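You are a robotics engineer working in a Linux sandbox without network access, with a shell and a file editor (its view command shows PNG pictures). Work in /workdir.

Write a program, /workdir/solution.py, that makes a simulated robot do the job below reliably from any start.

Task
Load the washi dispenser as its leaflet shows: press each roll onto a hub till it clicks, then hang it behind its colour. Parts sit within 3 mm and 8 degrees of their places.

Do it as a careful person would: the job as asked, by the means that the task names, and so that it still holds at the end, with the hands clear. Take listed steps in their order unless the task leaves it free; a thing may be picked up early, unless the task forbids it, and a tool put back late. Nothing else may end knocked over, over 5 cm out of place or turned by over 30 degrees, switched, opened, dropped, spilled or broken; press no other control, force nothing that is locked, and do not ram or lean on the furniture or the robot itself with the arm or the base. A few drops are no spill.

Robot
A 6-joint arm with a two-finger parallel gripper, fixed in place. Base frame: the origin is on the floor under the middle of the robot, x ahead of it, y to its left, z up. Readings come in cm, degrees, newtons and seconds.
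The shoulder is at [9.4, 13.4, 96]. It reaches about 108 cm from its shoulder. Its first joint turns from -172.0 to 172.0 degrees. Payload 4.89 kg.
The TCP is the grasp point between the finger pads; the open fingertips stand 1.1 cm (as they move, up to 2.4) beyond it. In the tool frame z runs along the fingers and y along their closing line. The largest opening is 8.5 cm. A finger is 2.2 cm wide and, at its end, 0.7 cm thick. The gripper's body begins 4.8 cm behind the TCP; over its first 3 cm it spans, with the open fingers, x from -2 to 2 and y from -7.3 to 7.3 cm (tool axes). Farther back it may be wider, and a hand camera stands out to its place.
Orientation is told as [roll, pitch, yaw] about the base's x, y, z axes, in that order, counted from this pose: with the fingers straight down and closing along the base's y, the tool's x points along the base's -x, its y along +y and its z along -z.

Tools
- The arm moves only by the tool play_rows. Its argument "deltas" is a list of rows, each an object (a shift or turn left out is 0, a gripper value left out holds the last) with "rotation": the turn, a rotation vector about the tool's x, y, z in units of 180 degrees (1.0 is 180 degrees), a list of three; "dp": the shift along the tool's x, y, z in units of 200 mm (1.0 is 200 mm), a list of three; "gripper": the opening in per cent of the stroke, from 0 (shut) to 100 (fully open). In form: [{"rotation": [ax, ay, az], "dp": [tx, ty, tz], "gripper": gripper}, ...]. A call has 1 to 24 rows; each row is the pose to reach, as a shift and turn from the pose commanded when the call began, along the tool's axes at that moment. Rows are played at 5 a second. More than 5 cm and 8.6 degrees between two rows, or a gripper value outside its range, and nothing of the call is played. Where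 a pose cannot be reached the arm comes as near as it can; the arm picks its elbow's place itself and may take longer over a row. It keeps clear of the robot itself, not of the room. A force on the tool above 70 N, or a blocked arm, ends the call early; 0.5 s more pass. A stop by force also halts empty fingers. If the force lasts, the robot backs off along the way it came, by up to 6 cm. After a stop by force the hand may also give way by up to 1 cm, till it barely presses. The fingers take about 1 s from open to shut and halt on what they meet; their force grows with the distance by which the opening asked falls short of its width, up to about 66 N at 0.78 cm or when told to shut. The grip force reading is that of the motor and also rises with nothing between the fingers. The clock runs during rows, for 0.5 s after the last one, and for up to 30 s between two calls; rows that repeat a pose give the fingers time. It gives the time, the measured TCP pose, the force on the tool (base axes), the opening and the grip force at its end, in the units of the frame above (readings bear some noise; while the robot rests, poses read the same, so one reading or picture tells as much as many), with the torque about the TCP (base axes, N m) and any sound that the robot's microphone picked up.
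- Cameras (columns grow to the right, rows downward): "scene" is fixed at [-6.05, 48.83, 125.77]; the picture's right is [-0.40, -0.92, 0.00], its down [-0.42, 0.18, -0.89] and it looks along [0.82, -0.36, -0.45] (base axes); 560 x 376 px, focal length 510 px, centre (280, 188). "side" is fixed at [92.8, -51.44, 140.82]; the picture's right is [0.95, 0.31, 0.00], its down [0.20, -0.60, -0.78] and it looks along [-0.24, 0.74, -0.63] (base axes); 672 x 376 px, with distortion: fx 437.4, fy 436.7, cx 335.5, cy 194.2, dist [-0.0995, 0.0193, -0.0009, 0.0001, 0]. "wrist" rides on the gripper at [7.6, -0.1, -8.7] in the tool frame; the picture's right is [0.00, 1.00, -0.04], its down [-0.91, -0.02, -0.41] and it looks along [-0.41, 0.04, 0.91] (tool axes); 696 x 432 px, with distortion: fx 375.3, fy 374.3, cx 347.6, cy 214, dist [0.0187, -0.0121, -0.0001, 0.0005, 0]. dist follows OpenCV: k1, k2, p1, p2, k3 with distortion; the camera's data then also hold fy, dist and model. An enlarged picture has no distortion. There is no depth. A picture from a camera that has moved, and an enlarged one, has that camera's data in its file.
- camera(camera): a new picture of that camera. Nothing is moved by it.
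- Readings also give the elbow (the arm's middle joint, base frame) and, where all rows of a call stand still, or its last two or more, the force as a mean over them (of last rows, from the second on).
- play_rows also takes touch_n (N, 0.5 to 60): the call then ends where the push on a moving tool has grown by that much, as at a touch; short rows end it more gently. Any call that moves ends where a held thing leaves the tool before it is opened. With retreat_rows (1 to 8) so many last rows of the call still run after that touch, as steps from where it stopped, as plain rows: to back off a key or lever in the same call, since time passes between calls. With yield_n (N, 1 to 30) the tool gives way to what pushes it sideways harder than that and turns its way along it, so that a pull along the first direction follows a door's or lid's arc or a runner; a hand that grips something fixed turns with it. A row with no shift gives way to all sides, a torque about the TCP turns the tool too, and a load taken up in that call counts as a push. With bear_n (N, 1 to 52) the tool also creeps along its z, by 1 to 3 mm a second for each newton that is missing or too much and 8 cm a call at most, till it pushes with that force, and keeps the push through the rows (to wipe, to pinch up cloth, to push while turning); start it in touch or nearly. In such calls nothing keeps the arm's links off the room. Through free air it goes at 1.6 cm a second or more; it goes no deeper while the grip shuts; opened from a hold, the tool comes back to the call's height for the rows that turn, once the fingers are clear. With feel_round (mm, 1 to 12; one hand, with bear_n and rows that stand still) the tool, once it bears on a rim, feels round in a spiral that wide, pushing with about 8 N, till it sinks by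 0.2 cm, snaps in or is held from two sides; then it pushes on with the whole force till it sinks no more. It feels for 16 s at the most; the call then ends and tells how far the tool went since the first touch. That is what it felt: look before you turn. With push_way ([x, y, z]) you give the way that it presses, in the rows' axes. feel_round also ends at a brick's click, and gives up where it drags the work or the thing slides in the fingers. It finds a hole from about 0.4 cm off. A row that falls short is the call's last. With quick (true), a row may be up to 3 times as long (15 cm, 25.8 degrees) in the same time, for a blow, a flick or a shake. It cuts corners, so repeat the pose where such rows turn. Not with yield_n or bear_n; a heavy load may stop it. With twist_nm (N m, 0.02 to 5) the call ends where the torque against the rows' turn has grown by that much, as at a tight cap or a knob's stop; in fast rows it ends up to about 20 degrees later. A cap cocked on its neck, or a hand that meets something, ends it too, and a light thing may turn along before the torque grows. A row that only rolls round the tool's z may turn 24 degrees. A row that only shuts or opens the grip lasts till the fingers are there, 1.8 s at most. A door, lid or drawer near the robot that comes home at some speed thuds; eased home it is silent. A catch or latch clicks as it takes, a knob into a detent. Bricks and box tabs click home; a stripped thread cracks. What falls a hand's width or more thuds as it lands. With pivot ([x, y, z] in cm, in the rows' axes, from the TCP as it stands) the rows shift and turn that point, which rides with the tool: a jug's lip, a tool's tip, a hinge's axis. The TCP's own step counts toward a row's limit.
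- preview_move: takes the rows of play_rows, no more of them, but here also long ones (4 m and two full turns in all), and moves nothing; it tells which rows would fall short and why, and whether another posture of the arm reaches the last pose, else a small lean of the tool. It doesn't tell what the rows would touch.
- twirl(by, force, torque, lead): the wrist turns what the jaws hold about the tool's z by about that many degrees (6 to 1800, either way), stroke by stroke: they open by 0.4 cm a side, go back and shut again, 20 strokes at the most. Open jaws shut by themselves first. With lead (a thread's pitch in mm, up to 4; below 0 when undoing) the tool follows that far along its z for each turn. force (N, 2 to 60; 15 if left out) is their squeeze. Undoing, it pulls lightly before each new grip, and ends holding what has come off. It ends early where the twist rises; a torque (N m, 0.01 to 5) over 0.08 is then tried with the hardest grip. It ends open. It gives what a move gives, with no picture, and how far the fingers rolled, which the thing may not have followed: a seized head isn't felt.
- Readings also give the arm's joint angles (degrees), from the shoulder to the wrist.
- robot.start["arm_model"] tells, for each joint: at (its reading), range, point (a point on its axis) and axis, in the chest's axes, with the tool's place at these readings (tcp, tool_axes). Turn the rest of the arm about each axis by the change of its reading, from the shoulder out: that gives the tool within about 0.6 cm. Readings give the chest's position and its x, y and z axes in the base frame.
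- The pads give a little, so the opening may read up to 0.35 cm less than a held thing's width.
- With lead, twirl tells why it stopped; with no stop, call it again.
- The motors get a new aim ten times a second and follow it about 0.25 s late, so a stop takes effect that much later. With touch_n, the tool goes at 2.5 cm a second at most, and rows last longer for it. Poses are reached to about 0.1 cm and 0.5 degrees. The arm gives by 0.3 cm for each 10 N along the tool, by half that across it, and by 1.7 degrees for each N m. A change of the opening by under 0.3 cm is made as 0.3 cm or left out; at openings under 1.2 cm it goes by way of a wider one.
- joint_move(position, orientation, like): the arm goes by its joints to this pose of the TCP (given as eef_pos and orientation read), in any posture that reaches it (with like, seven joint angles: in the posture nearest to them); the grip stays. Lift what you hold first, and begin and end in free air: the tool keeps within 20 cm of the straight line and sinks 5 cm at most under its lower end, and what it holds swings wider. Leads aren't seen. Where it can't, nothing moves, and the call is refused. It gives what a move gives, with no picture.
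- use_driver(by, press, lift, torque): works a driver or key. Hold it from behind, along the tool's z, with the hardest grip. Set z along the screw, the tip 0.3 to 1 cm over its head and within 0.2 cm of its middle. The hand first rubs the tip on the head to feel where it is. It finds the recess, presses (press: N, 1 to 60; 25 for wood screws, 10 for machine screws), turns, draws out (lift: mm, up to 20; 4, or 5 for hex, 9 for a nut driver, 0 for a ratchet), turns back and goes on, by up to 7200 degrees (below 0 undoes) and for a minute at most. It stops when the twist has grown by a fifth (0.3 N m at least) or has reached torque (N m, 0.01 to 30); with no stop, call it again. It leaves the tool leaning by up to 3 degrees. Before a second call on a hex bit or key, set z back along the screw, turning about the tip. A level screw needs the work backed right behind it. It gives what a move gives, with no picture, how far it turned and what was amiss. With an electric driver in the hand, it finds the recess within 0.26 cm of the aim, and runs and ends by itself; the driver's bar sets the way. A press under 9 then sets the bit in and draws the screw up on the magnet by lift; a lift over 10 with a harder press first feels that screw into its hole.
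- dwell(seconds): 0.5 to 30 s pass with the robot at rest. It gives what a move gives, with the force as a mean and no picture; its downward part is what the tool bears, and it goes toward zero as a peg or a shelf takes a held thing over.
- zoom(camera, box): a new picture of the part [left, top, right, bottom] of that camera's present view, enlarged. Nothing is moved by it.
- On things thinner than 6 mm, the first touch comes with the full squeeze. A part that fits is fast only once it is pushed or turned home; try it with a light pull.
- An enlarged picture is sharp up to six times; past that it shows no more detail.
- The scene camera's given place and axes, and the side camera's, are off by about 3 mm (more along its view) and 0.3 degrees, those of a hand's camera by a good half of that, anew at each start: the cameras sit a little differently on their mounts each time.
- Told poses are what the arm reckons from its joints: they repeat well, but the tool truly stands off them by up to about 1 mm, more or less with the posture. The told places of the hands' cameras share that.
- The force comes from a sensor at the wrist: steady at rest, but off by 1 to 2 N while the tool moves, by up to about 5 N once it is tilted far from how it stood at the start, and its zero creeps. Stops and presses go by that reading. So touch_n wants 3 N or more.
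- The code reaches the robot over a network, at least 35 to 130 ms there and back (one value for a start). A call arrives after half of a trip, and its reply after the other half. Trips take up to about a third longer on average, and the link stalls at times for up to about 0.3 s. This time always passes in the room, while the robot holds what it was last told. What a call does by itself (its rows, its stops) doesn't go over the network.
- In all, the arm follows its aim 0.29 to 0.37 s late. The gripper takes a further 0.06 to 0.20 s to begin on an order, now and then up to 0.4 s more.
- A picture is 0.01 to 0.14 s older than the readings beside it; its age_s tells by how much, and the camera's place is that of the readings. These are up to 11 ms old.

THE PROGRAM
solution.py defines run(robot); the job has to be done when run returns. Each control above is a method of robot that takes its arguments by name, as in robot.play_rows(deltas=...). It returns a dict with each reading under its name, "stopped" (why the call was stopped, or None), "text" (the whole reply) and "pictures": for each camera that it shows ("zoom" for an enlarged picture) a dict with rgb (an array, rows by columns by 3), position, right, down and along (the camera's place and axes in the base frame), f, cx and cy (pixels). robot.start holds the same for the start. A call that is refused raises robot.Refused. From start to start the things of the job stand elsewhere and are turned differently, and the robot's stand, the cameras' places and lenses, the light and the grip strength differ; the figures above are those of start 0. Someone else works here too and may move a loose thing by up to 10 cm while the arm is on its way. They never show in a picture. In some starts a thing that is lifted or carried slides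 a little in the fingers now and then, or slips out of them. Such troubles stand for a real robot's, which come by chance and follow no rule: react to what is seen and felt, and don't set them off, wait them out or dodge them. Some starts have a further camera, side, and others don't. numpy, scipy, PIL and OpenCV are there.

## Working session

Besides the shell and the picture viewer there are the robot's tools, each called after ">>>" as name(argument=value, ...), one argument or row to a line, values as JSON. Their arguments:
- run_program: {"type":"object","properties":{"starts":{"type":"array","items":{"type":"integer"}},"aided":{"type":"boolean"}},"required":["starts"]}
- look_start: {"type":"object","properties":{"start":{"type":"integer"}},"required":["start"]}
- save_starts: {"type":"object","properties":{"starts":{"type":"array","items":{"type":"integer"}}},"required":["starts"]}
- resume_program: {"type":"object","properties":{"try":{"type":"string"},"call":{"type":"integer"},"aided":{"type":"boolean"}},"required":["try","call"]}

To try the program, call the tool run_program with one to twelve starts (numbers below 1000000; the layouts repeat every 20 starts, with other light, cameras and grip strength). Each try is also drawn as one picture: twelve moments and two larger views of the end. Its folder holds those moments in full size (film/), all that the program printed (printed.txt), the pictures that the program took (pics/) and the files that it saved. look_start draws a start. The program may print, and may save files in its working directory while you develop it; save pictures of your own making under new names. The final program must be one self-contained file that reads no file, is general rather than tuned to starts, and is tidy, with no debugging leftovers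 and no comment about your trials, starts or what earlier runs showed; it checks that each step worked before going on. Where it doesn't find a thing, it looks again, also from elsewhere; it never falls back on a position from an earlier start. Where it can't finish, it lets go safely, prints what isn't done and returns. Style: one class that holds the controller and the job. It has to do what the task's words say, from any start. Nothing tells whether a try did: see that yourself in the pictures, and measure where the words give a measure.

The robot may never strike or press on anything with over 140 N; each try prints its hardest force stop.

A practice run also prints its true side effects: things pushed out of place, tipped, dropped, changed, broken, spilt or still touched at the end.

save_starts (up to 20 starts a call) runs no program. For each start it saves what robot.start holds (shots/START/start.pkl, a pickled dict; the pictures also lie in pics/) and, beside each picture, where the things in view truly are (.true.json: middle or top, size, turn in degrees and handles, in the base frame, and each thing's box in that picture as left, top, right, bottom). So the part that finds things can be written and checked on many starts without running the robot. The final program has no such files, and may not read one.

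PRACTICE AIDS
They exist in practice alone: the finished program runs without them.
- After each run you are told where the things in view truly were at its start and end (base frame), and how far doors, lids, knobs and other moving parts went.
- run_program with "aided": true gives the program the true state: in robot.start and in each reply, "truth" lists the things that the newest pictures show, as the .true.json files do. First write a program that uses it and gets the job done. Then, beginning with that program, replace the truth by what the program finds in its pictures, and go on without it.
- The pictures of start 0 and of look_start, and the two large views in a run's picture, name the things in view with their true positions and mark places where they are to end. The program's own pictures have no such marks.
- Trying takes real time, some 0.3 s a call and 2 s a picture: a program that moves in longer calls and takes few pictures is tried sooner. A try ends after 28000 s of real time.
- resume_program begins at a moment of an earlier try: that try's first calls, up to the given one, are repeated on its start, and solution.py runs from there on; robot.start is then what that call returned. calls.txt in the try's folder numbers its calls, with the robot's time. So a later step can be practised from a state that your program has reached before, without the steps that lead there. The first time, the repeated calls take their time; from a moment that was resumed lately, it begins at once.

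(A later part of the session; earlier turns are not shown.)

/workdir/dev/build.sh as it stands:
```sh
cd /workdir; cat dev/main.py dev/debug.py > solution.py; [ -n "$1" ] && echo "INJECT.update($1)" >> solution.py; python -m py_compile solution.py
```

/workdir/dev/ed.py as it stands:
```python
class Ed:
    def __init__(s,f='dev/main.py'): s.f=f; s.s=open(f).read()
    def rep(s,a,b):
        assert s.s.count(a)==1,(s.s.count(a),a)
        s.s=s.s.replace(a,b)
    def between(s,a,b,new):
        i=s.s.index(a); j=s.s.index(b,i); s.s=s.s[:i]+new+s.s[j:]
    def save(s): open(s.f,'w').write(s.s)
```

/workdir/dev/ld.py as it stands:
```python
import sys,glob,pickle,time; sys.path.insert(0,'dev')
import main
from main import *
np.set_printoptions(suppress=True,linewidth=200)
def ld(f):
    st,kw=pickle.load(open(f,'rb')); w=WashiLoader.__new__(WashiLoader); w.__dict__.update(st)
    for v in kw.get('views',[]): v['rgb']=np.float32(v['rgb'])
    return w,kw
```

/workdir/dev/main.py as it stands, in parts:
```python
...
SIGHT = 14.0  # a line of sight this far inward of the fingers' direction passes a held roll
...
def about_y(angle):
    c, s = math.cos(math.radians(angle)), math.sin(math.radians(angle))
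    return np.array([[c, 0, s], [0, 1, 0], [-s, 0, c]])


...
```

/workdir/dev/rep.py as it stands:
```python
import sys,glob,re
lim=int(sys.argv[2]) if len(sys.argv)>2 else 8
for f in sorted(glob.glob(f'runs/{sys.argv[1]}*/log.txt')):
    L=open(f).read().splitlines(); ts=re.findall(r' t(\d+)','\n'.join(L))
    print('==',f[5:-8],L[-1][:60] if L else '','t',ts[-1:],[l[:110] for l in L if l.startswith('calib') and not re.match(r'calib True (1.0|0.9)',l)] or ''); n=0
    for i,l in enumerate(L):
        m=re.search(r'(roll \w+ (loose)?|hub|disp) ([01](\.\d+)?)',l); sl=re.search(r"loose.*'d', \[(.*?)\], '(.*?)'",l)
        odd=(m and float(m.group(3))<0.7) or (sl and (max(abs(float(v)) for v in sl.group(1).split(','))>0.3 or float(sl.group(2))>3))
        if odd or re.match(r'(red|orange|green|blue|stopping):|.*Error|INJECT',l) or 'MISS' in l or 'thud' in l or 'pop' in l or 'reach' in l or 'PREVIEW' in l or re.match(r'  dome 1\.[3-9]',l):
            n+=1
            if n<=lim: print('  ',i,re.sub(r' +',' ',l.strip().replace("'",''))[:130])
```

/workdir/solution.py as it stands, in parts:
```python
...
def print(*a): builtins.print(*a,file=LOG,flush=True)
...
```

```bash
cd /workdir && grep -n "SIGHT\|lens_slant" dev/main.py dev/mock.py; cat > /tmp/e.py <<'EOF'
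import sys; sys.path.insert(0,'dev')
from ed import Ed
e=Ed()
e.rep('''        self.lens_error = np.zeros(6)
''','''        picture_top = self.lens_slant - math.degrees(math.atan2(picture["cy"], picture["f"]))
        self.sight = max(SIGHT, picture_top + 13)
        self.lens_error = np.zeros(6)
''')
e.rep("about_y(SIGHT - tilt - lean)","about_y(self.sight - tilt - lean)")
e.rep("about_y(-SIGHT)","about_y(-self.sight)")
e.save()
EOF
python /tmp/e.py; awk 'length>120{print FILENAME": "FNR}' dev/main.py; sed -n 1,80p dev/mock.py | cut -c1-170
```

```text
dev/main.py:28:SIGHT = 14.0  # a line of sight this far inward of the fingers' direction passes a held roll
dev/main.py:118:        self.lens_slant = angle_between(picture["along"], axes[:, 2])
dev/main.py:863:            axes = about_z(heading) @ about_y(self.lens_slant - tilt) @ FINGERS_DOWN
dev/main.py:874:            axes = about_z(heading + swing) @ about_y(SIGHT - tilt - lean) @ FINGERS_DOWN
dev/main.py:875:            eye = target - (distance + back) * axes @ about_y(-SIGHT)[:, 2] + aside * axes[:, 1]
"""kinematic stress test: python dev/mock.py first step last"""
from ld import *
import copy,os
class Ref(Exception): pass
class Rb: Refused=Ref
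class Mock(WashiLoader):
    def measured_pose(s): return s.aim
    def play(s,poses,**k):
        s.rows+=len(poses); s.aim=poses[-1]; q=s.joints_of(*s.aim)
        if q is None: raise RuntimeError('UNREACHABLE')
        s.reply={'width':s.opening or 2*ROLL_RADIUS*s.scale,'joint angles':q,'wrist_force':np.zeros(3)}
        return k.get('touch_n')==5
    def look(s): return None
    def enlarge(s,*a): return None
    def sight_roll(s,c): return True
    def measure_held(s,v): pass
    def measure_hub(s,v,foot): return foot
    def measure_dispenser(s,*a): return 1
    def find_dispenser(s,*a): return True
    def find_hubs(s,*a): return True
    def fit_body(s,v,c,*a): return s.rolls[c]
    def lower(s,place,spin,h): s.play([s.placing_pose(s.in_hand,place,spin)]); return 0
    def push_home(s,f): s.clicked[s.in_work]=True
    def search_roll(s,c): s.lost.discard(c)
    def pick(s,*a,**k): s.picks+=1; return super().pick(*a,**k)
def bases():
    if os.path.exists('dev/bases.pkl'): return pickle.load(open('dev/bases.pkl','rb'))
    B={}
    for r in sorted(glob.glob('runs/0*'))[::-1]:
        n=int(r.split('start')[-1])%20; F=sorted(glob.glob(r+'/d*_roll.pkl'))
        if n in B or not F or int(r[5:8]) in (23,27): continue
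        st=pickle.load(open(F[0],'rb'))[0]
        if len(st['hubs'])==4 and len(st['rolls'])==4 and st.setdefault('on_hub',set())==set():
            o,T=pickle.load(open(f'dev/w{n+20}.pkl','rb')); w=Mock.__new__(Mock); w.__dict__.update(st); w.clutter=np.zeros((0,3)); w.map_obstacles()
            st['clutter']=o.clutter[w.obstacles.query(o.clutter)[0]>2.4]; B[n]=st
    pickle.dump(B,open('dev/bases.pkl','wb')); return B
def world(seed,B):
    g=np.random.default_rng(seed); w=Mock.__new__(Mock); w.__dict__.update(copy.deepcopy(B[sorted(B)[seed%len(B)]]))
    w.robot=Rb; w.rows=w.picks=0; w.joint_numbers=range(6); w.lost=set(); w.barred=[]; w.fallen=set(); w.clicked=dict.fromkeys(HUES,False)
    def jig(p):
        a=g.uniform(0,6.3); return (g.random()<p)*g.uniform(4,10)*np.array([np.cos(a),np.sin(a),0])
    d0,b0,r0=w.dispenser.copy(),w.block.copy(),dict(w.rolls); h0=list(w.hubs); mid=w.on_dispenser(np.array([0,4,MARK_HEIGHT]))
    while True:
        yaw=g.uniform(-180,180); w.dispenser=np.append(mid+jig(.5)-about_z(yaw)@(0,4*w.scale,0),yaw)
        j=jig(.2); t=g.uniform(0,90); w.block=b0+[*j,t]; w.hubs=[w.block[:3]+about_z(t)@(h-b0[:3]) for h in h0]
        w.rolls={c:(p+jig(.15),UP) for c,(p,a) in r0.items()}
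        P=[w.on_dispenser(lattice(np.linspace(-7,7,15),np.linspace(-.8,8.8,11),0)),w.block[:3]+lattice(*[np.linspace(-7,7,15)*w.scale]*2,0)@about_z(w.block[3]).T,w.clutte
        if min(cKDTree(a[:,:2]).query(b[:,:2])[0].min() for a,b in itertools.combinations(P,2))>2: break
    w.opening=8.5; w.play([(np.array([55,0,115.]),FINGERS_DOWN)]); return w
if __name__=='__main__':
    B=bases(); n=bad=0
    for seed in (range(*map(int,(sys.argv[1],sys.argv[3],sys.argv[2]))) if ',' not in sys.argv[1] else eval(sys.argv[1])):
        w=world(seed,B); out=[]; main.print=lambda t:out.append(t); t0=time.time(); w.survey=lambda:None
        w.run(); n+=1; bad+='all four' not in out[-1]
        if len(out)>1: print(seed,'OK' if 'all four' in out[-1] else 'FAIL',w.picks,list(dict.fromkeys(out[:-1]))[:4],'%.0fs'%(time.time()-t0),flush=True)
    print(len(B),'bases',n,'runs',bad,'bad')
```

```bash
cd /workdir && grep -n "self.sight\b" dev/main.py; grep -q "sight=18" dev/mock.py || sed -i 's/^class Mock(WashiLoader):/class Mock(WashiLoader):\n    sight=18/' dev/mock.py; (timeout 550 python dev/mock.py 0 2 60 > /tmp/m0.txt 2>&1 & timeout 550 python dev/mock.py 1 2 60 > /tmp/m1.txt 2>&1; wait); cut -c1-200 /tmp/m0.txt /tmp/m1.txt; sh dev/build.sh "drop=[('orange',True),('blue',False)]"; tail -2 solution.py
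```

```text
120:        self.sight = max(SIGHT, picture_top + 13)
876:            axes = about_z(heading + swing) @ about_y(self.sight - tilt - lean) @ FINGERS_DOWN
877:            eye = target - (distance + back) * axes @ about_y(-self.sight)[:, 2] + aside * axes[:, 1]
20 bases 30 runs 0 bad
20 bases 30 runs 0 bad
    except Exception: print(traceback.format_exc()[-700:])
INJECT.update(drop=[('orange',True),('blue',False)])
```

>>> run_program(
  starts=[4109,4111,4112,4113,4114],
  aided=true,
)

```text
start 4109: the program ran to its end; ended at 646 s after 527 calls; force stops 0; side effects: none; picture: runs/030_start4109/film.png
truly, at the start (base frame, cm): washi dispenser middle [64.3, 10.4, 75.8], turned -87.0 degrees; tape hub middle [51.6, 37.4, 75.8], turned 106.0 degrees; tape hub middle [59.4, 40.1, 75.8], turned 164.0 degrees; tape hub middle [54.3, 29.6, 75.8], turned -154.0 degrees; tape hub middle [62.2, 32.3, 75.8], turned -77.0 degrees; red washi roll middle [95.6, 3.5, 73.8], turned -169.0 degrees; orange washi roll middle [76.3, -0.7, 73.8], turned 166.0 degrees; green washi roll middle [86.6, 11.8, 73.8], turned -46.0 degrees; blue washi roll middle [80.8, 23.0, 73.8], turned -15.0 degrees
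truly, at the end (base frame, cm): washi dispenser middle [64.3, 10.4, 75.8], turned -87.0 degrees; tape hub middle [65.9, 5.6, 77.4], turned -177.0 degrees; tape hub middle [65.7, 8.9, 77.4], turned 3.0 degrees; tape hub middle [65.5, 12.1, 77.4], turned -177.0 degrees; tape hub middle [65.3, 15.4, 77.4], turned 3.0 degrees; red washi roll middle [65.3, 15.4, 77.4], turned 3.0 degrees; orange washi roll middle [65.5, 12.1, 77.4], turned 3.0 degrees; green washi roll middle [65.7, 8.9, 77.4], turned 3.0 degrees; blue washi roll middle [65.9, 5.6, 77.4], turned 3.0 degrees; hub block middle [56.9, 34.8, 73.9], turned -71.0 degrees; dispenser leaflet middle [84.6, 43.9, 86.5], turned -45.0 degrees

start 4111: the program ran to its end; ended at 752 s after 592 calls; force stops 0; side effects: none; picture: runs/030_start4111/film.png
truly, at the start (base frame, cm): washi dispenser middle [79.8, -8.0, 75.0], turned -14.0 degrees; tape hub middle [63.3, 8.4, 75.0], turned -120.0 degrees; tape hub middle [70.1, 12.3, 75.0], turned 178.0 degrees; tape hub middle [67.2, 1.6, 75.0], turned -76.0 degrees; tape hub middle [73.9, 5.5, 75.0], turned -75.0 degrees; red washi roll middle [101.5, -23.1, 73.2], turned 127.0 degrees; orange washi roll middle [91.0, -18.4, 73.2], turned -49.0 degrees; green washi roll middle [82.9, -26.8, 73.2], turned -143.0 degrees; blue washi roll middle [93.7, -31.6, 73.2], turned 148.0 degrees; hub block middle [68.6, 6.9, 73.3], turned -60.0 degrees; locking collar middle [43.6, 27.5, 72.9], turned -86.0 degrees
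truly, at the end (base frame, cm): washi dispenser middle [79.7, -8.2, 75.0], turned -15.0 degrees; tape hub middle [78.5, -6.6, 76.5], turned -105.0 degrees; tape hub middle [81.5, -7.4, 76.5], turned 74.0 degrees; tape hub middle [75.6, -5.9, 76.5], turned -105.0 degrees; tape hub middle [84.4, -8.1, 76.5], turned -105.0 degrees; red washi roll middle [75.6, -5.9, 76.5], turned -105.0 degrees; orange washi roll middle [78.5, -6.6, 76.5], turned -105.0 degrees; green washi roll middle [81.5, -7.4, 76.5], turned 74.0 degrees; blue washi roll middle [84.4, -8.1, 76.5], turned -105.0 degrees; hub block middle [68.7, 6.9, 73.3], turned -60.0 degrees; dispenser leaflet middle [98.0, 12.7, 86.7], turned -53.0 degrees

start 4112: the program ran to its end; ended at 640 s after 504 calls; force stops 0; side effects: none; picture: runs/030_start4112/film.png
truly, at the start (base frame, cm): washi dispenser middle [70.1, 15.4, 76.0], turned -29.0 degrees; tape hub middle [35.5, 15.2, 76.0], turned 172.0 degrees; tape hub middle [40.4, 21.7, 76.0], turned -104.0 degrees; tape hub middle [42.1, 10.4, 76.0], turned 63.0 degrees; tape hub middle [46.9, 16.9, 76.0], turned -76.0 degrees; red washi roll middle [93.5, -1.2, 74.1], turned 173.0 degrees; orange washi roll middle [80.8, -14.8, 74.1], turned 123.0 degrees; green washi roll middle [80.4, -0.6, 74.1], turned -166.0 degrees; blue washi roll middle [65.6, -1.3, 74.1], turned 139.0 degrees; hub block middle [41.2, 16.0, 74.3], turned -36.0 degrees; letter o block middle [39.5, 38.5, 74.9], turned -68.0 degrees; dispenser leaflet middle [83.0, 38.0, 86.8], turned -48.0 degrees; letter r block middle [35.8, 47.6, 74.8], turned -64.0 degrees
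truly, at the end (base frame, cm): washi dispenser middle [70.1, 15.4, 76.0], turned -29.0 degrees; tape hub middle [74.8, 14.2, 77.6], turned 61.0 degrees; tape hub middle [72.1, 15.7, 77.6], turned 61.0 degrees; tape hub middle [66.6, 18.8, 77.6], turned -119.0 degrees; tape hub middle [69.4, 17.3, 77.6], turned -119.0 degrees; red washi roll middle [66.6, 18.8, 77.6], turned -119.0 degrees; orange washi roll middle [69.4, 17.3, 77.6], turned -119.0 degrees; green washi roll middle [72.1, 15.7, 77.6], turned 61.0 degrees; blue washi roll middle [74.8, 14.2, 77.6], turned 61.0 degrees; dispenser leaflet middle [83.0, 38.0, 86.8], turned -48.0 degrees; hub block middle [41.2, 16.0, 74.3], turned -37.0 degrees

start 4113: the program ran to its end; ended at 824 s after 633 calls; force stops 0; side effects: none; picture: runs/030_start4113/film.png
truly, at the start (base frame, cm): washi dispenser middle [79.6, 20.6, 76.3], turned -174.0 degrees; tape hub middle [54.3, 31.9, 76.3], turned -94.0 degrees; tape hub middle [57.5, 39.5, 76.3], turned -142.0 degrees; tape hub middle [61.9, 28.7, 76.3], turned -63.0 degrees; tape hub middle [65.1, 36.3, 76.3], turned -28.0 degrees; red washi roll middle [93.8, 7.4, 74.4], turned 124.0 degrees; orange washi roll middle [86.6, 5.0, 74.4], turned -128.0 degrees; green washi roll middle [97.5, 18.5, 74.4], turned 152.0 degrees; blue washi roll middle [104.1, 12.4, 74.4], turned 130.0 degrees
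truly, at the end (base frame, cm): washi dispenser middle [79.6, 20.6, 76.3], turned -174.0 degrees; tape hub middle [81.2, 19.5, 78.0], turned 96.0 degrees; tape hub middle [75.0, 18.8, 78.0], turned -83.0 degrees; tape hub middle [84.4, 19.9, 78.0], turned 96.0 degrees; tape hub middle [78.2, 19.1, 78.0], turned 96.0 degrees; red washi roll middle [84.4, 19.9, 78.0], turned -84.0 degrees; orange washi roll middle [81.2, 19.5, 78.0], turned -84.0 degrees; green washi roll middle [78.2, 19.1, 78.0], turned -84.0 degrees; blue washi roll middle [75.0, 18.8, 78.0], turned 97.0 degrees; dispenser leaflet middle [89.4, 41.7, 86.6], turned -27.0 degrees; hub block middle [59.7, 34.1, 74.5], turned -23.0 degrees

start 4114: the program ran to its end; ended at 824 s after 642 calls; force stops 0; side effects: none; picture: runs/030_start4114/film.png
truly, at the start (base frame, cm): washi dispenser middle [68.9, -16.2, 76.0], turned 47.0 degrees; tape hub middle [45.3, -7.6, 76.0], turned -70.0 degrees; tape hub middle [52.0, -3.8, 76.0], turned 36.0 degrees; tape hub middle [49.0, -14.4, 76.0], turned -122.0 degrees; tape hub middle [55.8, -10.6, 76.0], turned -78.0 degrees; red washi roll middle [86.0, -38.3, 74.1], turned 130.0 degrees; orange washi roll middle [95.4, -25.3, 74.1], turned 155.0 degrees; green washi roll middle [73.3, -26.5, 74.1], turned 56.0 degrees; blue washi roll middle [66.2, -33.7, 74.1], turned 166.0 degrees; hub block middle [50.5, -9.1, 74.3], turned -61.0 degrees; dispenser leaflet middle [75.4, 5.4, 86.4], turned -50.0 degrees
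truly, at the end (base frame, cm): washi dispenser middle [68.9, -16.2, 76.0], turned 47.0 degrees; tape hub middle [67.0, -16.5, 77.5], turned -43.0 degrees; tape hub middle [71.0, -12.0, 77.5], turned -43.0 degrees; tape hub middle [65.0, -18.7, 77.5], turned 137.0 degrees; tape hub middle [69.0, -14.3, 77.5], turned -43.0 degrees; red washi roll middle [65.0, -18.7, 77.5], turned 137.0 degrees; orange washi roll middle [67.0, -16.5, 77.5], turned -43.0 degrees; green washi roll middle [69.0, -14.3, 77.5], turned -43.0 degrees; blue washi roll middle [71.0, -12.0, 77.5], turned 137.0 degrees; dispenser leaflet middle [75.4, 5.4, 86.4], turned -50.0 degrees; hub block middle [50.8, -9.1, 74.3], turned -61.0 degrees
```

```bash
cd /workdir; python dev/rep.py 030 16 | cut -c1-170
```

```text
== 030_start4109 all four rolls are hung t ['579'] 
   37 INJECT drop (orange, True) 16 46 [[58.71, 23.68, 86.41], [-0.78, 0.08, 0.62]] #209
   38 #210 t259 [heard: thud] F [1.3, 3.3, -1.2] w 5.6
   39 orange: the roll slipped from the fingers
   72 INJECT drop (blue, False) 2 17 [[80.82, 23.08, 81.9], [-0.0, -0.01, 1.0]] #395
   73 blue: the roll slipped from the fingers
== 030_start4111 all four rolls are hung t ['683'] 
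   37 INJECT drop (orange, True) 6 51 [[64.82, 7.24, 81.67], [-0.25, 0.15, 0.96]] #215
   38 orange: the roll slipped from the fingers
   72 INJECT drop (blue, False) 18 21 [[76.38, 3.27, 86.01], [-0.0, -0.0, 1.0]] #407
   73 blue: the roll slipped from the fingers
   98 d52 roll blue loose 0.99 ([84.56, -8.02, 83.23], d, [0.05, -0.03, 0.32], 2.8) true [84.5, -8.0, 83.3]
== 030_start4112 all four rolls are hung t ['568'] 
   35 INJECT drop (orange, True) 6 34 [[49.05, 16.96, 86.68], [0.11, -0.2, 0.97]] #201
   36 #202 t254 [heard: thud] F [3.6, 0.3, 0.4] w 5.63
   37 orange: the roll slipped from the fingers
   69 INJECT drop (blue, False) 1 17 [[65.6, -1.31, 80.15], [0.0, 0.0, 1.0]] #377
   70 blue: the roll slipped from the fingers
== 030_start4113 all four rolls are hung t ['755'] 
   38 INJECT drop (orange, True) 15 15 [[81.31, 19.66, 84.31], [-0.99, -0.12, 0.0]] #212
   39 orange: the roll slipped from the fingers
   44 d24 roll orange loose 0.63 ([81.27, 19.48, 77.94], d, [-0.04, -0.0, 0.1], 2.5) true [81.3, 19.5, 78.0]
   64 d34 roll green loose 0.97 ([77.82, 19.11, 84.8], d, [-0.2, -0.01, 0.35], 0.7) true [77.9, 19.1, 84.9]
   71 blue: the fingers didnt close on the roll
   79 INJECT drop (blue, False) 2 25 [[97.85, 7.22, 82.24], [-0.0, 0.0, 1.0]] #446
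   80 blue: the roll slipped from the fingers
   88 #502 t662 [heard: thud] stopped in row 16: the held thing left the tool; the commanded pose is now the measured one F [-0.7, -0.2,
   89 blue: the roll slipped from the fingers
== 030_start4114 all four rolls are hung t ['748'] 
   38 INJECT drop (orange, True) 20 22 [[65.81, -16.01, 83.84], [0.66, 0.75, 0.03]] #204
   39 orange: the roll slipped from the fingers
   50 d29 roll orange 0.64 ([58.01, -3.5, 75.56], d, [-0.03, -0.01, -0.21], 0.0) true [58.0, -3.4, 75.6]
   84 INJECT drop (blue, False) 12 17 [[56.1, -12.57, 86.39], [0.0, 0.0, 1.0]] #466
   85 #467 t606 [heard: thud] F [0.0, 0.2, -0.6] w 5.6
   86 blue: the roll slipped from the fingers
```

```bash
cd /workdir && cp dev/main.py solution.py && cp dev/main.py dev/sol_run031.py && python -m py_compile solution.py && (python -m pyflakes solution.py 2>&1 | head -3); awk 'length>120{print FILENAME": "FNR}' solution.py; grep -n "truth\|pickle\|open(\|TODO\|debug" solution.py; python - <<'EOF'
import ast,re
s=open('solution.py').read(); t=ast.parse(s)
names=[n.name for n in ast.walk(t) if isinstance(n,ast.FunctionDef)]
names+=[x.id for n in t.body if isinstance(n,ast.Assign) for x in ast.walk(n.targets[0]) if isinstance(x,ast.Name)]
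print('unused:',[n for n in names if len(re.findall(r'\b'+n+r'\b',s))<2])
EOF
```

```text
python3.13: No module named pyflakes
unused: ['__init__']
```

>>> run_program(
  starts=[5215,5216,5217,5218,5219,5220,5221,5222,5223,5224],
)

```text
start 5215: the program ran to its end; ended at 572 s after 445 calls; force stops 0; side effects: none; picture: runs/031_start5215/film.png
truly, at the start (base frame, cm): washi dispenser middle [58.4, -2.7, 76.2], turned -50.0 degrees; tape hub middle [42.3, 15.6, 76.2], turned -103.0 degrees; tape hub middle [50.3, 17.9, 76.2], turned 175.0 degrees; tape hub middle [44.5, 7.6, 76.2], turned 77.0 degrees; tape hub middle [52.5, 9.9, 76.2], turned 2.0 degrees; red washi roll middle [86.1, -22.8, 74.2], turned 100.0 degrees; orange washi roll middle [70.3, -32.1, 74.2], turned 43.0 degrees; green washi roll middle [70.6, -16.8, 74.2], turned 130.0 degrees; blue washi roll middle [76.5, -11.2, 74.2], turned 112.0 degrees; hub block middle [47.4, 12.7, 74.3], turned -74.0 degrees
truly, at the end (base frame, cm): washi dispenser middle [58.4, -2.7, 76.2], turned -50.0 degrees; tape hub middle [60.4, -3.0, 77.8], turned 40.0 degrees; tape hub middle [58.3, -0.6, 77.8], turned -140.0 degrees; tape hub middle [56.3, 1.9, 77.8], turned 40.0 degrees; tape hub middle [62.6, -5.6, 77.8], turned 40.0 degrees; red washi roll middle [56.3, 1.9, 77.8], turned 40.0 degrees; orange washi roll middle [58.3, -0.6, 77.8], turned -140.0 degrees; green washi roll middle [60.4, -3.0, 77.8], turned -140.0 degrees; blue washi roll middle [62.6, -5.6, 77.8], turned -140.0 degrees; hub block middle [47.4, 12.8, 74.3], turned -74.0 degrees; dispenser leaflet middle [90.5, 8.5, 87.0], turned -26.0 degrees
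blue: the fingers didn't close on the roll
all four rolls are hung

start 5216: the program ran to its end; ended at 511 s after 411 calls; force stops 0; side effects: none; picture: runs/031_start5216/film.png
truly, at the start (base frame, cm): washi dispenser middle [66.4, -13.9, 75.3], turned 2.0 degrees; tape hub middle [54.5, 5.9, 75.3], turned 98.0 degrees; tape hub middle [62.4, 7.7, 75.3], turned 72.0 degrees; tape hub middle [56.3, -2.0, 75.3], turned -76.0 degrees; tape hub middle [64.2, -0.2, 75.3], turned -124.0 degrees; red washi roll middle [94.5, -25.1, 73.3], turned -70.0 degrees; orange washi roll middle [83.8, -42.6, 73.3], turned -130.0 degrees; green washi roll middle [89.1, -20.5, 73.3], turned 170.0 degrees; blue washi roll middle [80.3, -30.2, 73.3], turned 104.0 degrees; locking collar middle [43.7, 21.2, 73.1], turned -98.0 degrees; letter v block middle [42.1, 35.7, 74.0], turned -48.0 degrees; type holder middle [30.5, 38.3, 74.1], turned 0.0 degrees; letter r block middle [50.1, 36.3, 74.1], turned -51.0 degrees; letter o block middle [59.9, 25.3, 74.1], turned -102.0 degrees; hub block middle [59.4, 2.9, 73.5], turned -77.0 degrees
truly, at the end (base frame, cm): washi dispenser middle [66.4, -13.9, 75.3], turned 2.0 degrees; tape hub middle [64.8, -12.7, 76.9], turned 92.0 degrees; tape hub middle [68.0, -12.6, 76.9], turned 92.0 degrees; tape hub middle [61.7, -12.8, 76.9], turned -88.0 degrees; tape hub middle [71.2, -12.5, 76.9], turned 92.0 degrees; red washi roll middle [61.7, -12.8, 76.9], turned 92.0 degrees; orange washi roll middle [64.8, -12.7, 76.9], turned 92.0 degrees; green washi roll middle [68.0, -12.6, 76.9], turned -88.0 degrees; blue washi roll middle [71.2, -12.5, 76.9], turned -88.0 degrees; hub block middle [59.4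, 2.9, 73.5], turned -77.0 degrees; dispenser leaflet middle [95.3, 0.1, 86.3], turned -41.0 degrees
all four rolls are hung

start 5217: the program ran to its end; ended at 550 s after 418 calls; force stops 0; side effects: none; picture: runs/031_start5217/film.png
truly, at the start (base frame, cm): washi dispenser middle [61.3, -2.1, 76.2], turned 22.0 degrees; tape hub middle [46.8, 22.6, 76.2], turned 123.0 degrees; tape hub middle [54.9, 23.3, 76.2], turned -108.0 degrees; tape hub middle [47.5, 14.6, 76.2], turned 0.0 degrees; tape hub middle [55.5, 15.2, 76.2], turned -31.0 degrees; red washi roll middle [73.8, -22.3, 74.2], turned 116.0 degrees; orange washi roll middle [67.8, -15.9, 74.2], turned 103.0 degrees; green washi roll middle [91.3, -1.9, 74.2], turned 111.0 degrees; blue washi roll middle [71.5, -10.5, 74.2], turned 99.0 degrees
truly, at the end (base frame, cm): washi dispenser middle [61.3, -2.1, 76.2], turned 22.0 degrees; tape hub middle [65.1, 0.8, 77.7], turned -68.0 degrees; tape hub middle [59.3, -1.5, 77.7], turned 112.0 degrees; tape hub middle [62.3, -0.3, 77.7], turned -68.0 degrees; tape hub middle [56.4, -2.7, 77.7], turned 112.0 degrees; red washi roll middle [56.4, -2.7, 77.7], turned -68.0 degrees; orange washi roll middle [59.3, -1.5, 77.7], turned -68.0 degrees; green washi roll middle [62.3, -0.3, 77.7], turned 112.0 degrees; blue washi roll middle [65.1, 0.8, 77.7], turned -68.0 degrees; hub block middle [51.2, 18.9, 74.4], turned -85.0 degrees; dispenser leaflet middle [94.3, 20.0, 86.8], turned -36.0 degrees
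all four rolls are hung

start 5218: the program ran to its end; ended at 522 s after 406 calls; force stops 0; side effects: none; picture: runs/031_start5218/film.png
truly, at the start (base frame, cm): washi dispenser middle [66.4, -15.0, 74.8], turned 116.0 degrees; tape hub middle [46.2, 6.7, 74.8], turned -175.0 degrees; tape hub middle [54.2, 6.2, 74.8], turned -43.0 degrees; tape hub middle [45.6, -1.3, 74.8], turned -79.0 degrees; tape hub middle [53.7, -1.8, 74.8], turned -12.0 degrees; red washi roll middle [79.1, -38.4, 72.9], turned 91.0 degrees; orange washi roll middle [75.1, -30.3, 72.9], turned 151.0 degrees; green washi roll middle [59.2, -33.4, 72.9], turned 130.0 degrees; blue washi roll middle [88.8, -37.7, 72.9], turned 140.0 degrees; hub block middle [49.9, 2.5, 73.0], turned -94.0 degrees; dispenser leaflet middle [86.0, 7.2, 86.2], turned -76.0 degrees; letter o block middle [49.4, 21.5, 73.6], turned -75.0 degrees; letter r block middle [53.0, 29.8, 73.5], turned -48.0 degrees
truly, at the end (base frame, cm): washi dispenser middle [66.4, -15.0, 74.8], turned 116.0 degrees; tape hub middle [63.3, -11.4, 76.4], turned 26.0 degrees; tape hub middle [64.6, -14.1, 76.4], turned -154.0 degrees; tape hub middle [67.4, -19.8, 76.4], turned 26.0 degrees; tape hub middle [66.0, -16.9, 76.4], turned 26.0 degrees; red washi roll middle [67.4, -19.8, 76.4], turned -154.0 degrees; orange washi roll middle [66.0, -16.9, 76.4], turned -154.0 degrees; green washi roll middle [64.6, -14.1, 76.4], turned 26.0 degrees; blue washi roll middle [63.3, -11.4, 76.4], turned -154.0 degrees; hub block middle [49.9, 2.5, 73.0], turned -94.0 degrees; dispenser leaflet middle [86.0, 7.2, 86.2], turned -76.0 degrees
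all four rolls are hung

start 5219: the program ran to its end; ended at 487 s after 397 calls; force stops 0; side effects: none; picture: runs/031_start5219/film.png
truly, at the start (base frame, cm): washi dispenser middle [75.8, -17.2, 76.1], turned 22.0 degrees; tape hub middle [50.1, 6.6, 76.1], turned 101.0 degrees; tape hub middle [52.5, 14.0, 76.1], turned 158.0 degrees; tape hub middle [57.5, 4.1, 76.1], turned 53.0 degrees; tape hub middle [60.0, 11.6, 76.1], turned -87.0 degrees; red washi roll middle [74.8, -32.5, 74.2], turned 156.0 degrees; orange washi roll middle [81.6, -29.4, 74.2], turned 114.0 degrees; green washi roll middle [89.7, -34.5, 74.2], turned 126.0 degrees; blue washi roll middle [64.8, -31.2, 74.2], turned -69.0 degrees; hub block middle [55.0, 9.1, 74.4], turned -18.0 degrees; letter o block middle [53.6, 34.2, 74.9], turned -24.0 degrees; locking collar middle [41.5, 32.7, 74.0], turned -26.0 degrees; letter r block middle [55.5, 39.5, 74.9], turned -71.0 degrees; dispenser leaflet middle [90.2, 12.7, 86.2], turned -70.0 degrees; letter v block middle [51.8, 45.4, 74.9], turned -2.0 degrees
truly, at the end (base frame, cm): washi dispenser middle [75.8, -17.2, 76.1], turned 22.0 degrees; tape hub middle [73.9, -16.6, 77.6], turned -68.0 degrees; tape hub middle [79.5, -14.3, 77.6], turned -68.0 degrees; tape hub middle [71.0, -17.7, 77.6], turned -68.0 degrees; tape hub middle [76.8, -15.4, 77.6], turned 112.0 degrees; red washi roll middle [71.0, -17.7, 77.6], turned 112.0 degrees; orange washi roll middle [73.9, -16.6, 77.6], turned 112.0 degrees; green washi roll middle [76.8, -15.4, 77.6], turned -68.0 degrees; blue washi roll middle [79.5, -14.3, 77.6], turned 112.0 degrees; dispenser leaflet middle [90.2, 12.7, 86.2], turned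 -70.0 degrees; hub block middle [55.1, 9.1, 74.4], turned -18.0 degrees
all four rolls are hung

start 5220: the program ran to its end; ended at 693 s after 519 calls; force stops 0; side effects: none; picture: runs/031_start5220/film.png
truly, at the start (base frame, cm): washi dispenser middle [74.0, 19.8, 75.9], turned -117.0 degrees; tape hub middle [46.5, 33.6, 75.9], turned 167.0 degrees; tape hub middle [51.3, 39.8, 75.9], turned 77.0 degrees; tape hub middle [52.7, 28.7, 75.9], turned -31.0 degrees; tape hub middle [57.6, 35.0, 75.9], turned 86.0 degrees; red washi roll middle [100.0, 10.8, 74.1], turned 134.0 degrees; orange washi roll middle [78.5, -1.3, 74.1], turned -164.0 degrees; green washi roll middle [89.4, -6.5, 74.1], turned -57.0 degrees; blue washi roll middle [84.8, 9.4, 74.1], turned 138.0 degrees; letter o block middle [37.3, 51.0, 74.8], turned 14.0 degrees; letter r block middle [39.9, 56.2, 74.7], turned -45.0 degrees; letter v block middle [28.8, 60.6, 74.8], turned -50.0 degrees; locking collar middle [24.3, 49.4, 73.8], turned -81.0 degrees; stamp leaflet middle [26.1, 80.3, 86.5], turned -31.0 degrees; type holder middle [9.4, 57.6, 74.8], turned -82.0 degrees; hub block middle [52.0, 34.3, 74.2], turned -38.0 degrees
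truly, at the end (base frame, cm): washi dispenser middle [74.0, 19.8, 75.9], turned -117.0 degrees; tape hub middle [74.5, 17.9, 77.5], turned -28.0 degrees; tape hub middle [73.0, 15.2, 77.5], turned -27.0 degrees; tape hub middle [77.2, 23.4, 77.5], turned 153.0 degrees; tape hub middle [75.9, 20.6, 77.5], turned 153.0 degrees; red washi roll middle [77.2, 23.4, 77.5], turned -27.0 degrees; orange washi roll middle [75.9, 20.6, 77.5], turned -27.0 degrees; green washi roll middle [74.5, 17.9, 77.5], turned -28.0 degrees; blue washi roll middle [73.0, 15.2, 77.5], turned 153.0 degrees; dispenser leaflet middle [88.9, 42.4, 86.5], turned -51.0 degrees; hub block middle [52.1, 34.3, 74.2], turned -38.0 degrees
red: the fingers didn't close on the roll
orange: the roll slipped from the fingers
all four rolls are hung

start 5221: the program ran to its end; ended at 618 s after 462 calls; force stops 0; side effects: none; picture: runs/031_start5221/film.png
truly, at the start (base frame, cm): washi dispenser middle [69.6, -18.9, 75.9], turned -59.0 degrees; tape hub middle [43.0, -4.7, 75.9], turned -147.0 degrees; tape hub middle [50.5, -1.9, 75.9], turned 17.0 degrees; tape hub middle [45.8, -12.2, 75.9], turned 72.0 degrees; tape hub middle [53.3, -9.4, 75.9], turned -74.0 degrees; red washi roll middle [83.4, -29.0, 73.9], turned 83.0 degrees; orange washi roll middle [79.1, -45.9, 73.9], turned -124.0 degrees; green washi roll middle [74.6, -38.0, 73.9], turned 69.0 degrees; blue washi roll middle [87.5, -35.0, 73.9], turned -51.0 degrees; hub block middle [48.2, -7.1, 74.1], turned -70.0 degrees
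truly, at the end (base frame, cm): washi dispenser middle [69.6, -18.9, 75.9], turned -59.0 degrees; tape hub middle [73.0, -22.2, 77.4], turned 31.0 degrees; tape hub middle [71.4, -19.6, 77.4], turned 31.0 degrees; tape hub middle [68.2, -14.3, 77.4], turned -148.0 degrees; tape hub middle [69.8, -16.9, 77.4], turned -149.0 degrees; red washi roll middle [68.2, -14.3, 77.4], turned -148.0 degrees; orange washi roll middle [69.8, -16.9, 77.4], turned 31.0 degrees; green washi roll middle [71.4, -19.6, 77.4], turned -149.0 degrees; blue washi roll middle [73.0, -22.2, 77.4], turned -149.0 degrees; hub block middle [48.2, -7.0, 74.1], turned -70.0 degrees; dispenser leaflet middle [95.2, -7.8, 86.7], turned -32.0 degrees
orange: the fingers didn't close on the roll
all four rolls are hung

start 5222: the program ran to its end; ended at 559 s after 443 calls; force stops 0; side effects: none; picture: runs/031_start5222/film.png
truly, at the start (base frame, cm): washi dispenser middle [41.0, -51.5, 76.4], turned -91.0 degrees; tape hub middle [34.8, -21.4, 76.4], turned -144.0 degrees; tape hub middle [42.8, -19.5, 76.4], turned 85.0 degrees; tape hub middle [36.7, -29.5, 76.4], turned 99.0 degrees; tape hub middle [44.7, -27.6, 76.4], turned 137.0 degrees; red washi roll middle [49.7, -60.2, 74.5], turned 115.0 degrees; orange washi roll middle [45.1, -75.3, 74.5], turned 63.0 degrees; green washi roll middle [58.7, -65.8, 74.5], turned 66.0 degrees; blue washi roll middle [40.8, -66.3, 74.5], turned 152.0 degrees; letter o block middle [56.6, -2.8, 75.2], turned -69.0 degrees; dispenser leaflet middle [70.1, -39.5, 86.9], turned -97.0 degrees; letter r block middle [52.4, 7.6, 75.3], turned -63.0 degrees; hub block middle [39.7, -24.5, 74.6], turned -77.0 degrees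; stamp leaflet middle [72.3, 18.0, 86.9], turned -66.0 degrees; locking collar middle [40.1, 4.3, 74.2], turned -61.0 degrees; letter v block middle [48.7, 12.7, 75.1], turned -56.0 degrees
truly, at the end (base frame, cm): washi dispenser middle [41.0, -51.5, 76.4], turned -91.0 degrees; tape hub middle [42.2, -53.1, 78.1], turned -1.0 degrees; tape hub middle [42.2, -56.4, 78.1], turned 179.0 degrees; tape hub middle [42.3, -46.8, 78.1], turned -1.0 degrees; tape hub middle [42.3, -50.0, 78.1], turned -1.0 degrees; red washi roll middle [42.3, -46.8, 78.1], turned -1.0 degrees; orange washi roll middle [42.3, -50.0, 78.1], turned 179.0 degrees; green washi roll middle [42.2, -53.1, 78.1], turned -1.0 degrees; blue washi roll middle [42.2, -56.4, 78.1], turned 179.0 degrees; hub block middle [39.7, -24.5, 74.6], turned -77.0 degrees; dispenser leaflet middle [70.1, -39.5, 86.9], turned -97.0 degrees
orange: the fingers didn't close on the roll
all four rolls are hung

start 5223: the program ran to its end; ended at 582 s after 464 calls; force stops 0; side effects: none; picture: runs/031_start5223/film.png
truly, at the start (base frame, cm): washi dispenser middle [79.0, 16.9, 75.4], turned -8.0 degrees; tape hub middle [54.7, 21.5, 75.4], turned -79.0 degrees; tape hub middle [55.9, 29.4, 75.4], turned -132.0 degrees; tape hub middle [62.6, 20.3, 75.4], turned 67.0 degrees; tape hub middle [63.7, 28.2, 75.4], turned 68.0 degrees; red washi roll middle [108.1, -2.5, 73.5], turned -176.0 degrees; orange washi roll middle [93.0, 7.8, 73.5], turned 169.0 degrees; green washi roll middle [97.5, 12.8, 73.5], turned 112.0 degrees; blue washi roll middle [80.7, 2.8, 73.5], turned 136.0 degrees; hub block middle [59.2, 24.9, 73.7], turned -8.0 degrees; letter o block middle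 [56.5, 44.4, 74.3], turned -18.0 degrees; letter r block middle [49.7, 48.5, 74.3], turned -34.0 degrees; locking collar middle [36.1, 43.1, 73.3], turned -64.0 degrees
truly, at the end (base frame, cm): washi dispenser middle [79.0, 16.9, 75.4], turned -8.0 degrees; tape hub middle [74.6, 18.7, 77.0], turned -98.0 degrees; tape hub middle [83.7, 17.5, 77.0], turned -97.0 degrees; tape hub middle [77.6, 18.3, 77.0], turned -98.0 degrees; tape hub middle [80.8, 17.9, 77.0], turned 83.0 degrees; red washi roll middle [74.6, 18.7, 77.0], turned 82.0 degrees; orange washi roll middle [77.6, 18.3, 77.0], turned 82.0 degrees; green washi roll middle [80.8, 17.9, 77.0], turned 83.0 degrees; blue washi roll middle [83.7, 17.5, 77.0], turned -97.0 degrees; hub block middle [59.2, 24.9, 73.7], turned -8.0 degrees; dispenser leaflet middle [104.9, 31.3, 85.3], turned -47.0 degrees
blue: the roll has shifted in the fingers
all four rolls are hung

start 5224: the program ran to its end; ended at 514 s after 397 calls; force stops 0; side effects: none; picture: runs/031_start5224/film.png
truly, at the start (base frame, cm): washi dispenser middle [35.6, -52.9, 75.8], turned -41.0 degrees; tape hub middle [29.4, -27.3, 75.8], turned 64.0 degrees; tape hub middle [37.5, -29.0, 75.8], turned -46.0 degrees; tape hub middle [27.7, -35.3, 75.8], turned 165.0 degrees; tape hub middle [35.7, -37.1, 75.8], turned -81.0 degrees; red washi roll middle [28.2, -73.4, 73.8], turned 62.0 degrees; orange washi roll middle [22.5, -79.9, 73.8], turned -150.0 degrees; green washi roll middle [49.6, -85.2, 73.8], turned 120.0 degrees; blue washi roll middle [23.6, -66.4, 73.8], turned 137.0 degrees; hub block middle [32.6, -32.2, 74.0], turned -102.0 degrees
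truly, at the end (base frame, cm): washi dispenser middle [35.6, -52.9, 75.8], turned -41.0 degrees; tape hub middle [35.2, -50.8, 77.4], turned 50.0 degrees; tape hub middle [40.0, -55.0, 77.4], turned -131.0 degrees; tape hub middle [32.8, -48.8, 77.4], turned 49.0 degrees; tape hub middle [37.6, -52.9, 77.4], turned 49.0 degrees; red washi roll middle [32.8, -48.8, 77.4], turned -131.0 degrees; orange washi roll middle [35.2, -50.8, 77.4], turned 50.0 degrees; green washi roll middle [37.6, -52.9, 77.4], turned 49.0 degrees; blue washi roll middle [40.0, -55.0, 77.4], turned 49.0 degrees; hub block middle [32.6, -32.2, 74.0], turned -102.0 degrees; dispenser leaflet middle [65.2, -47.3, 86.7], turned -78.0 degrees
all four rolls are hung
```

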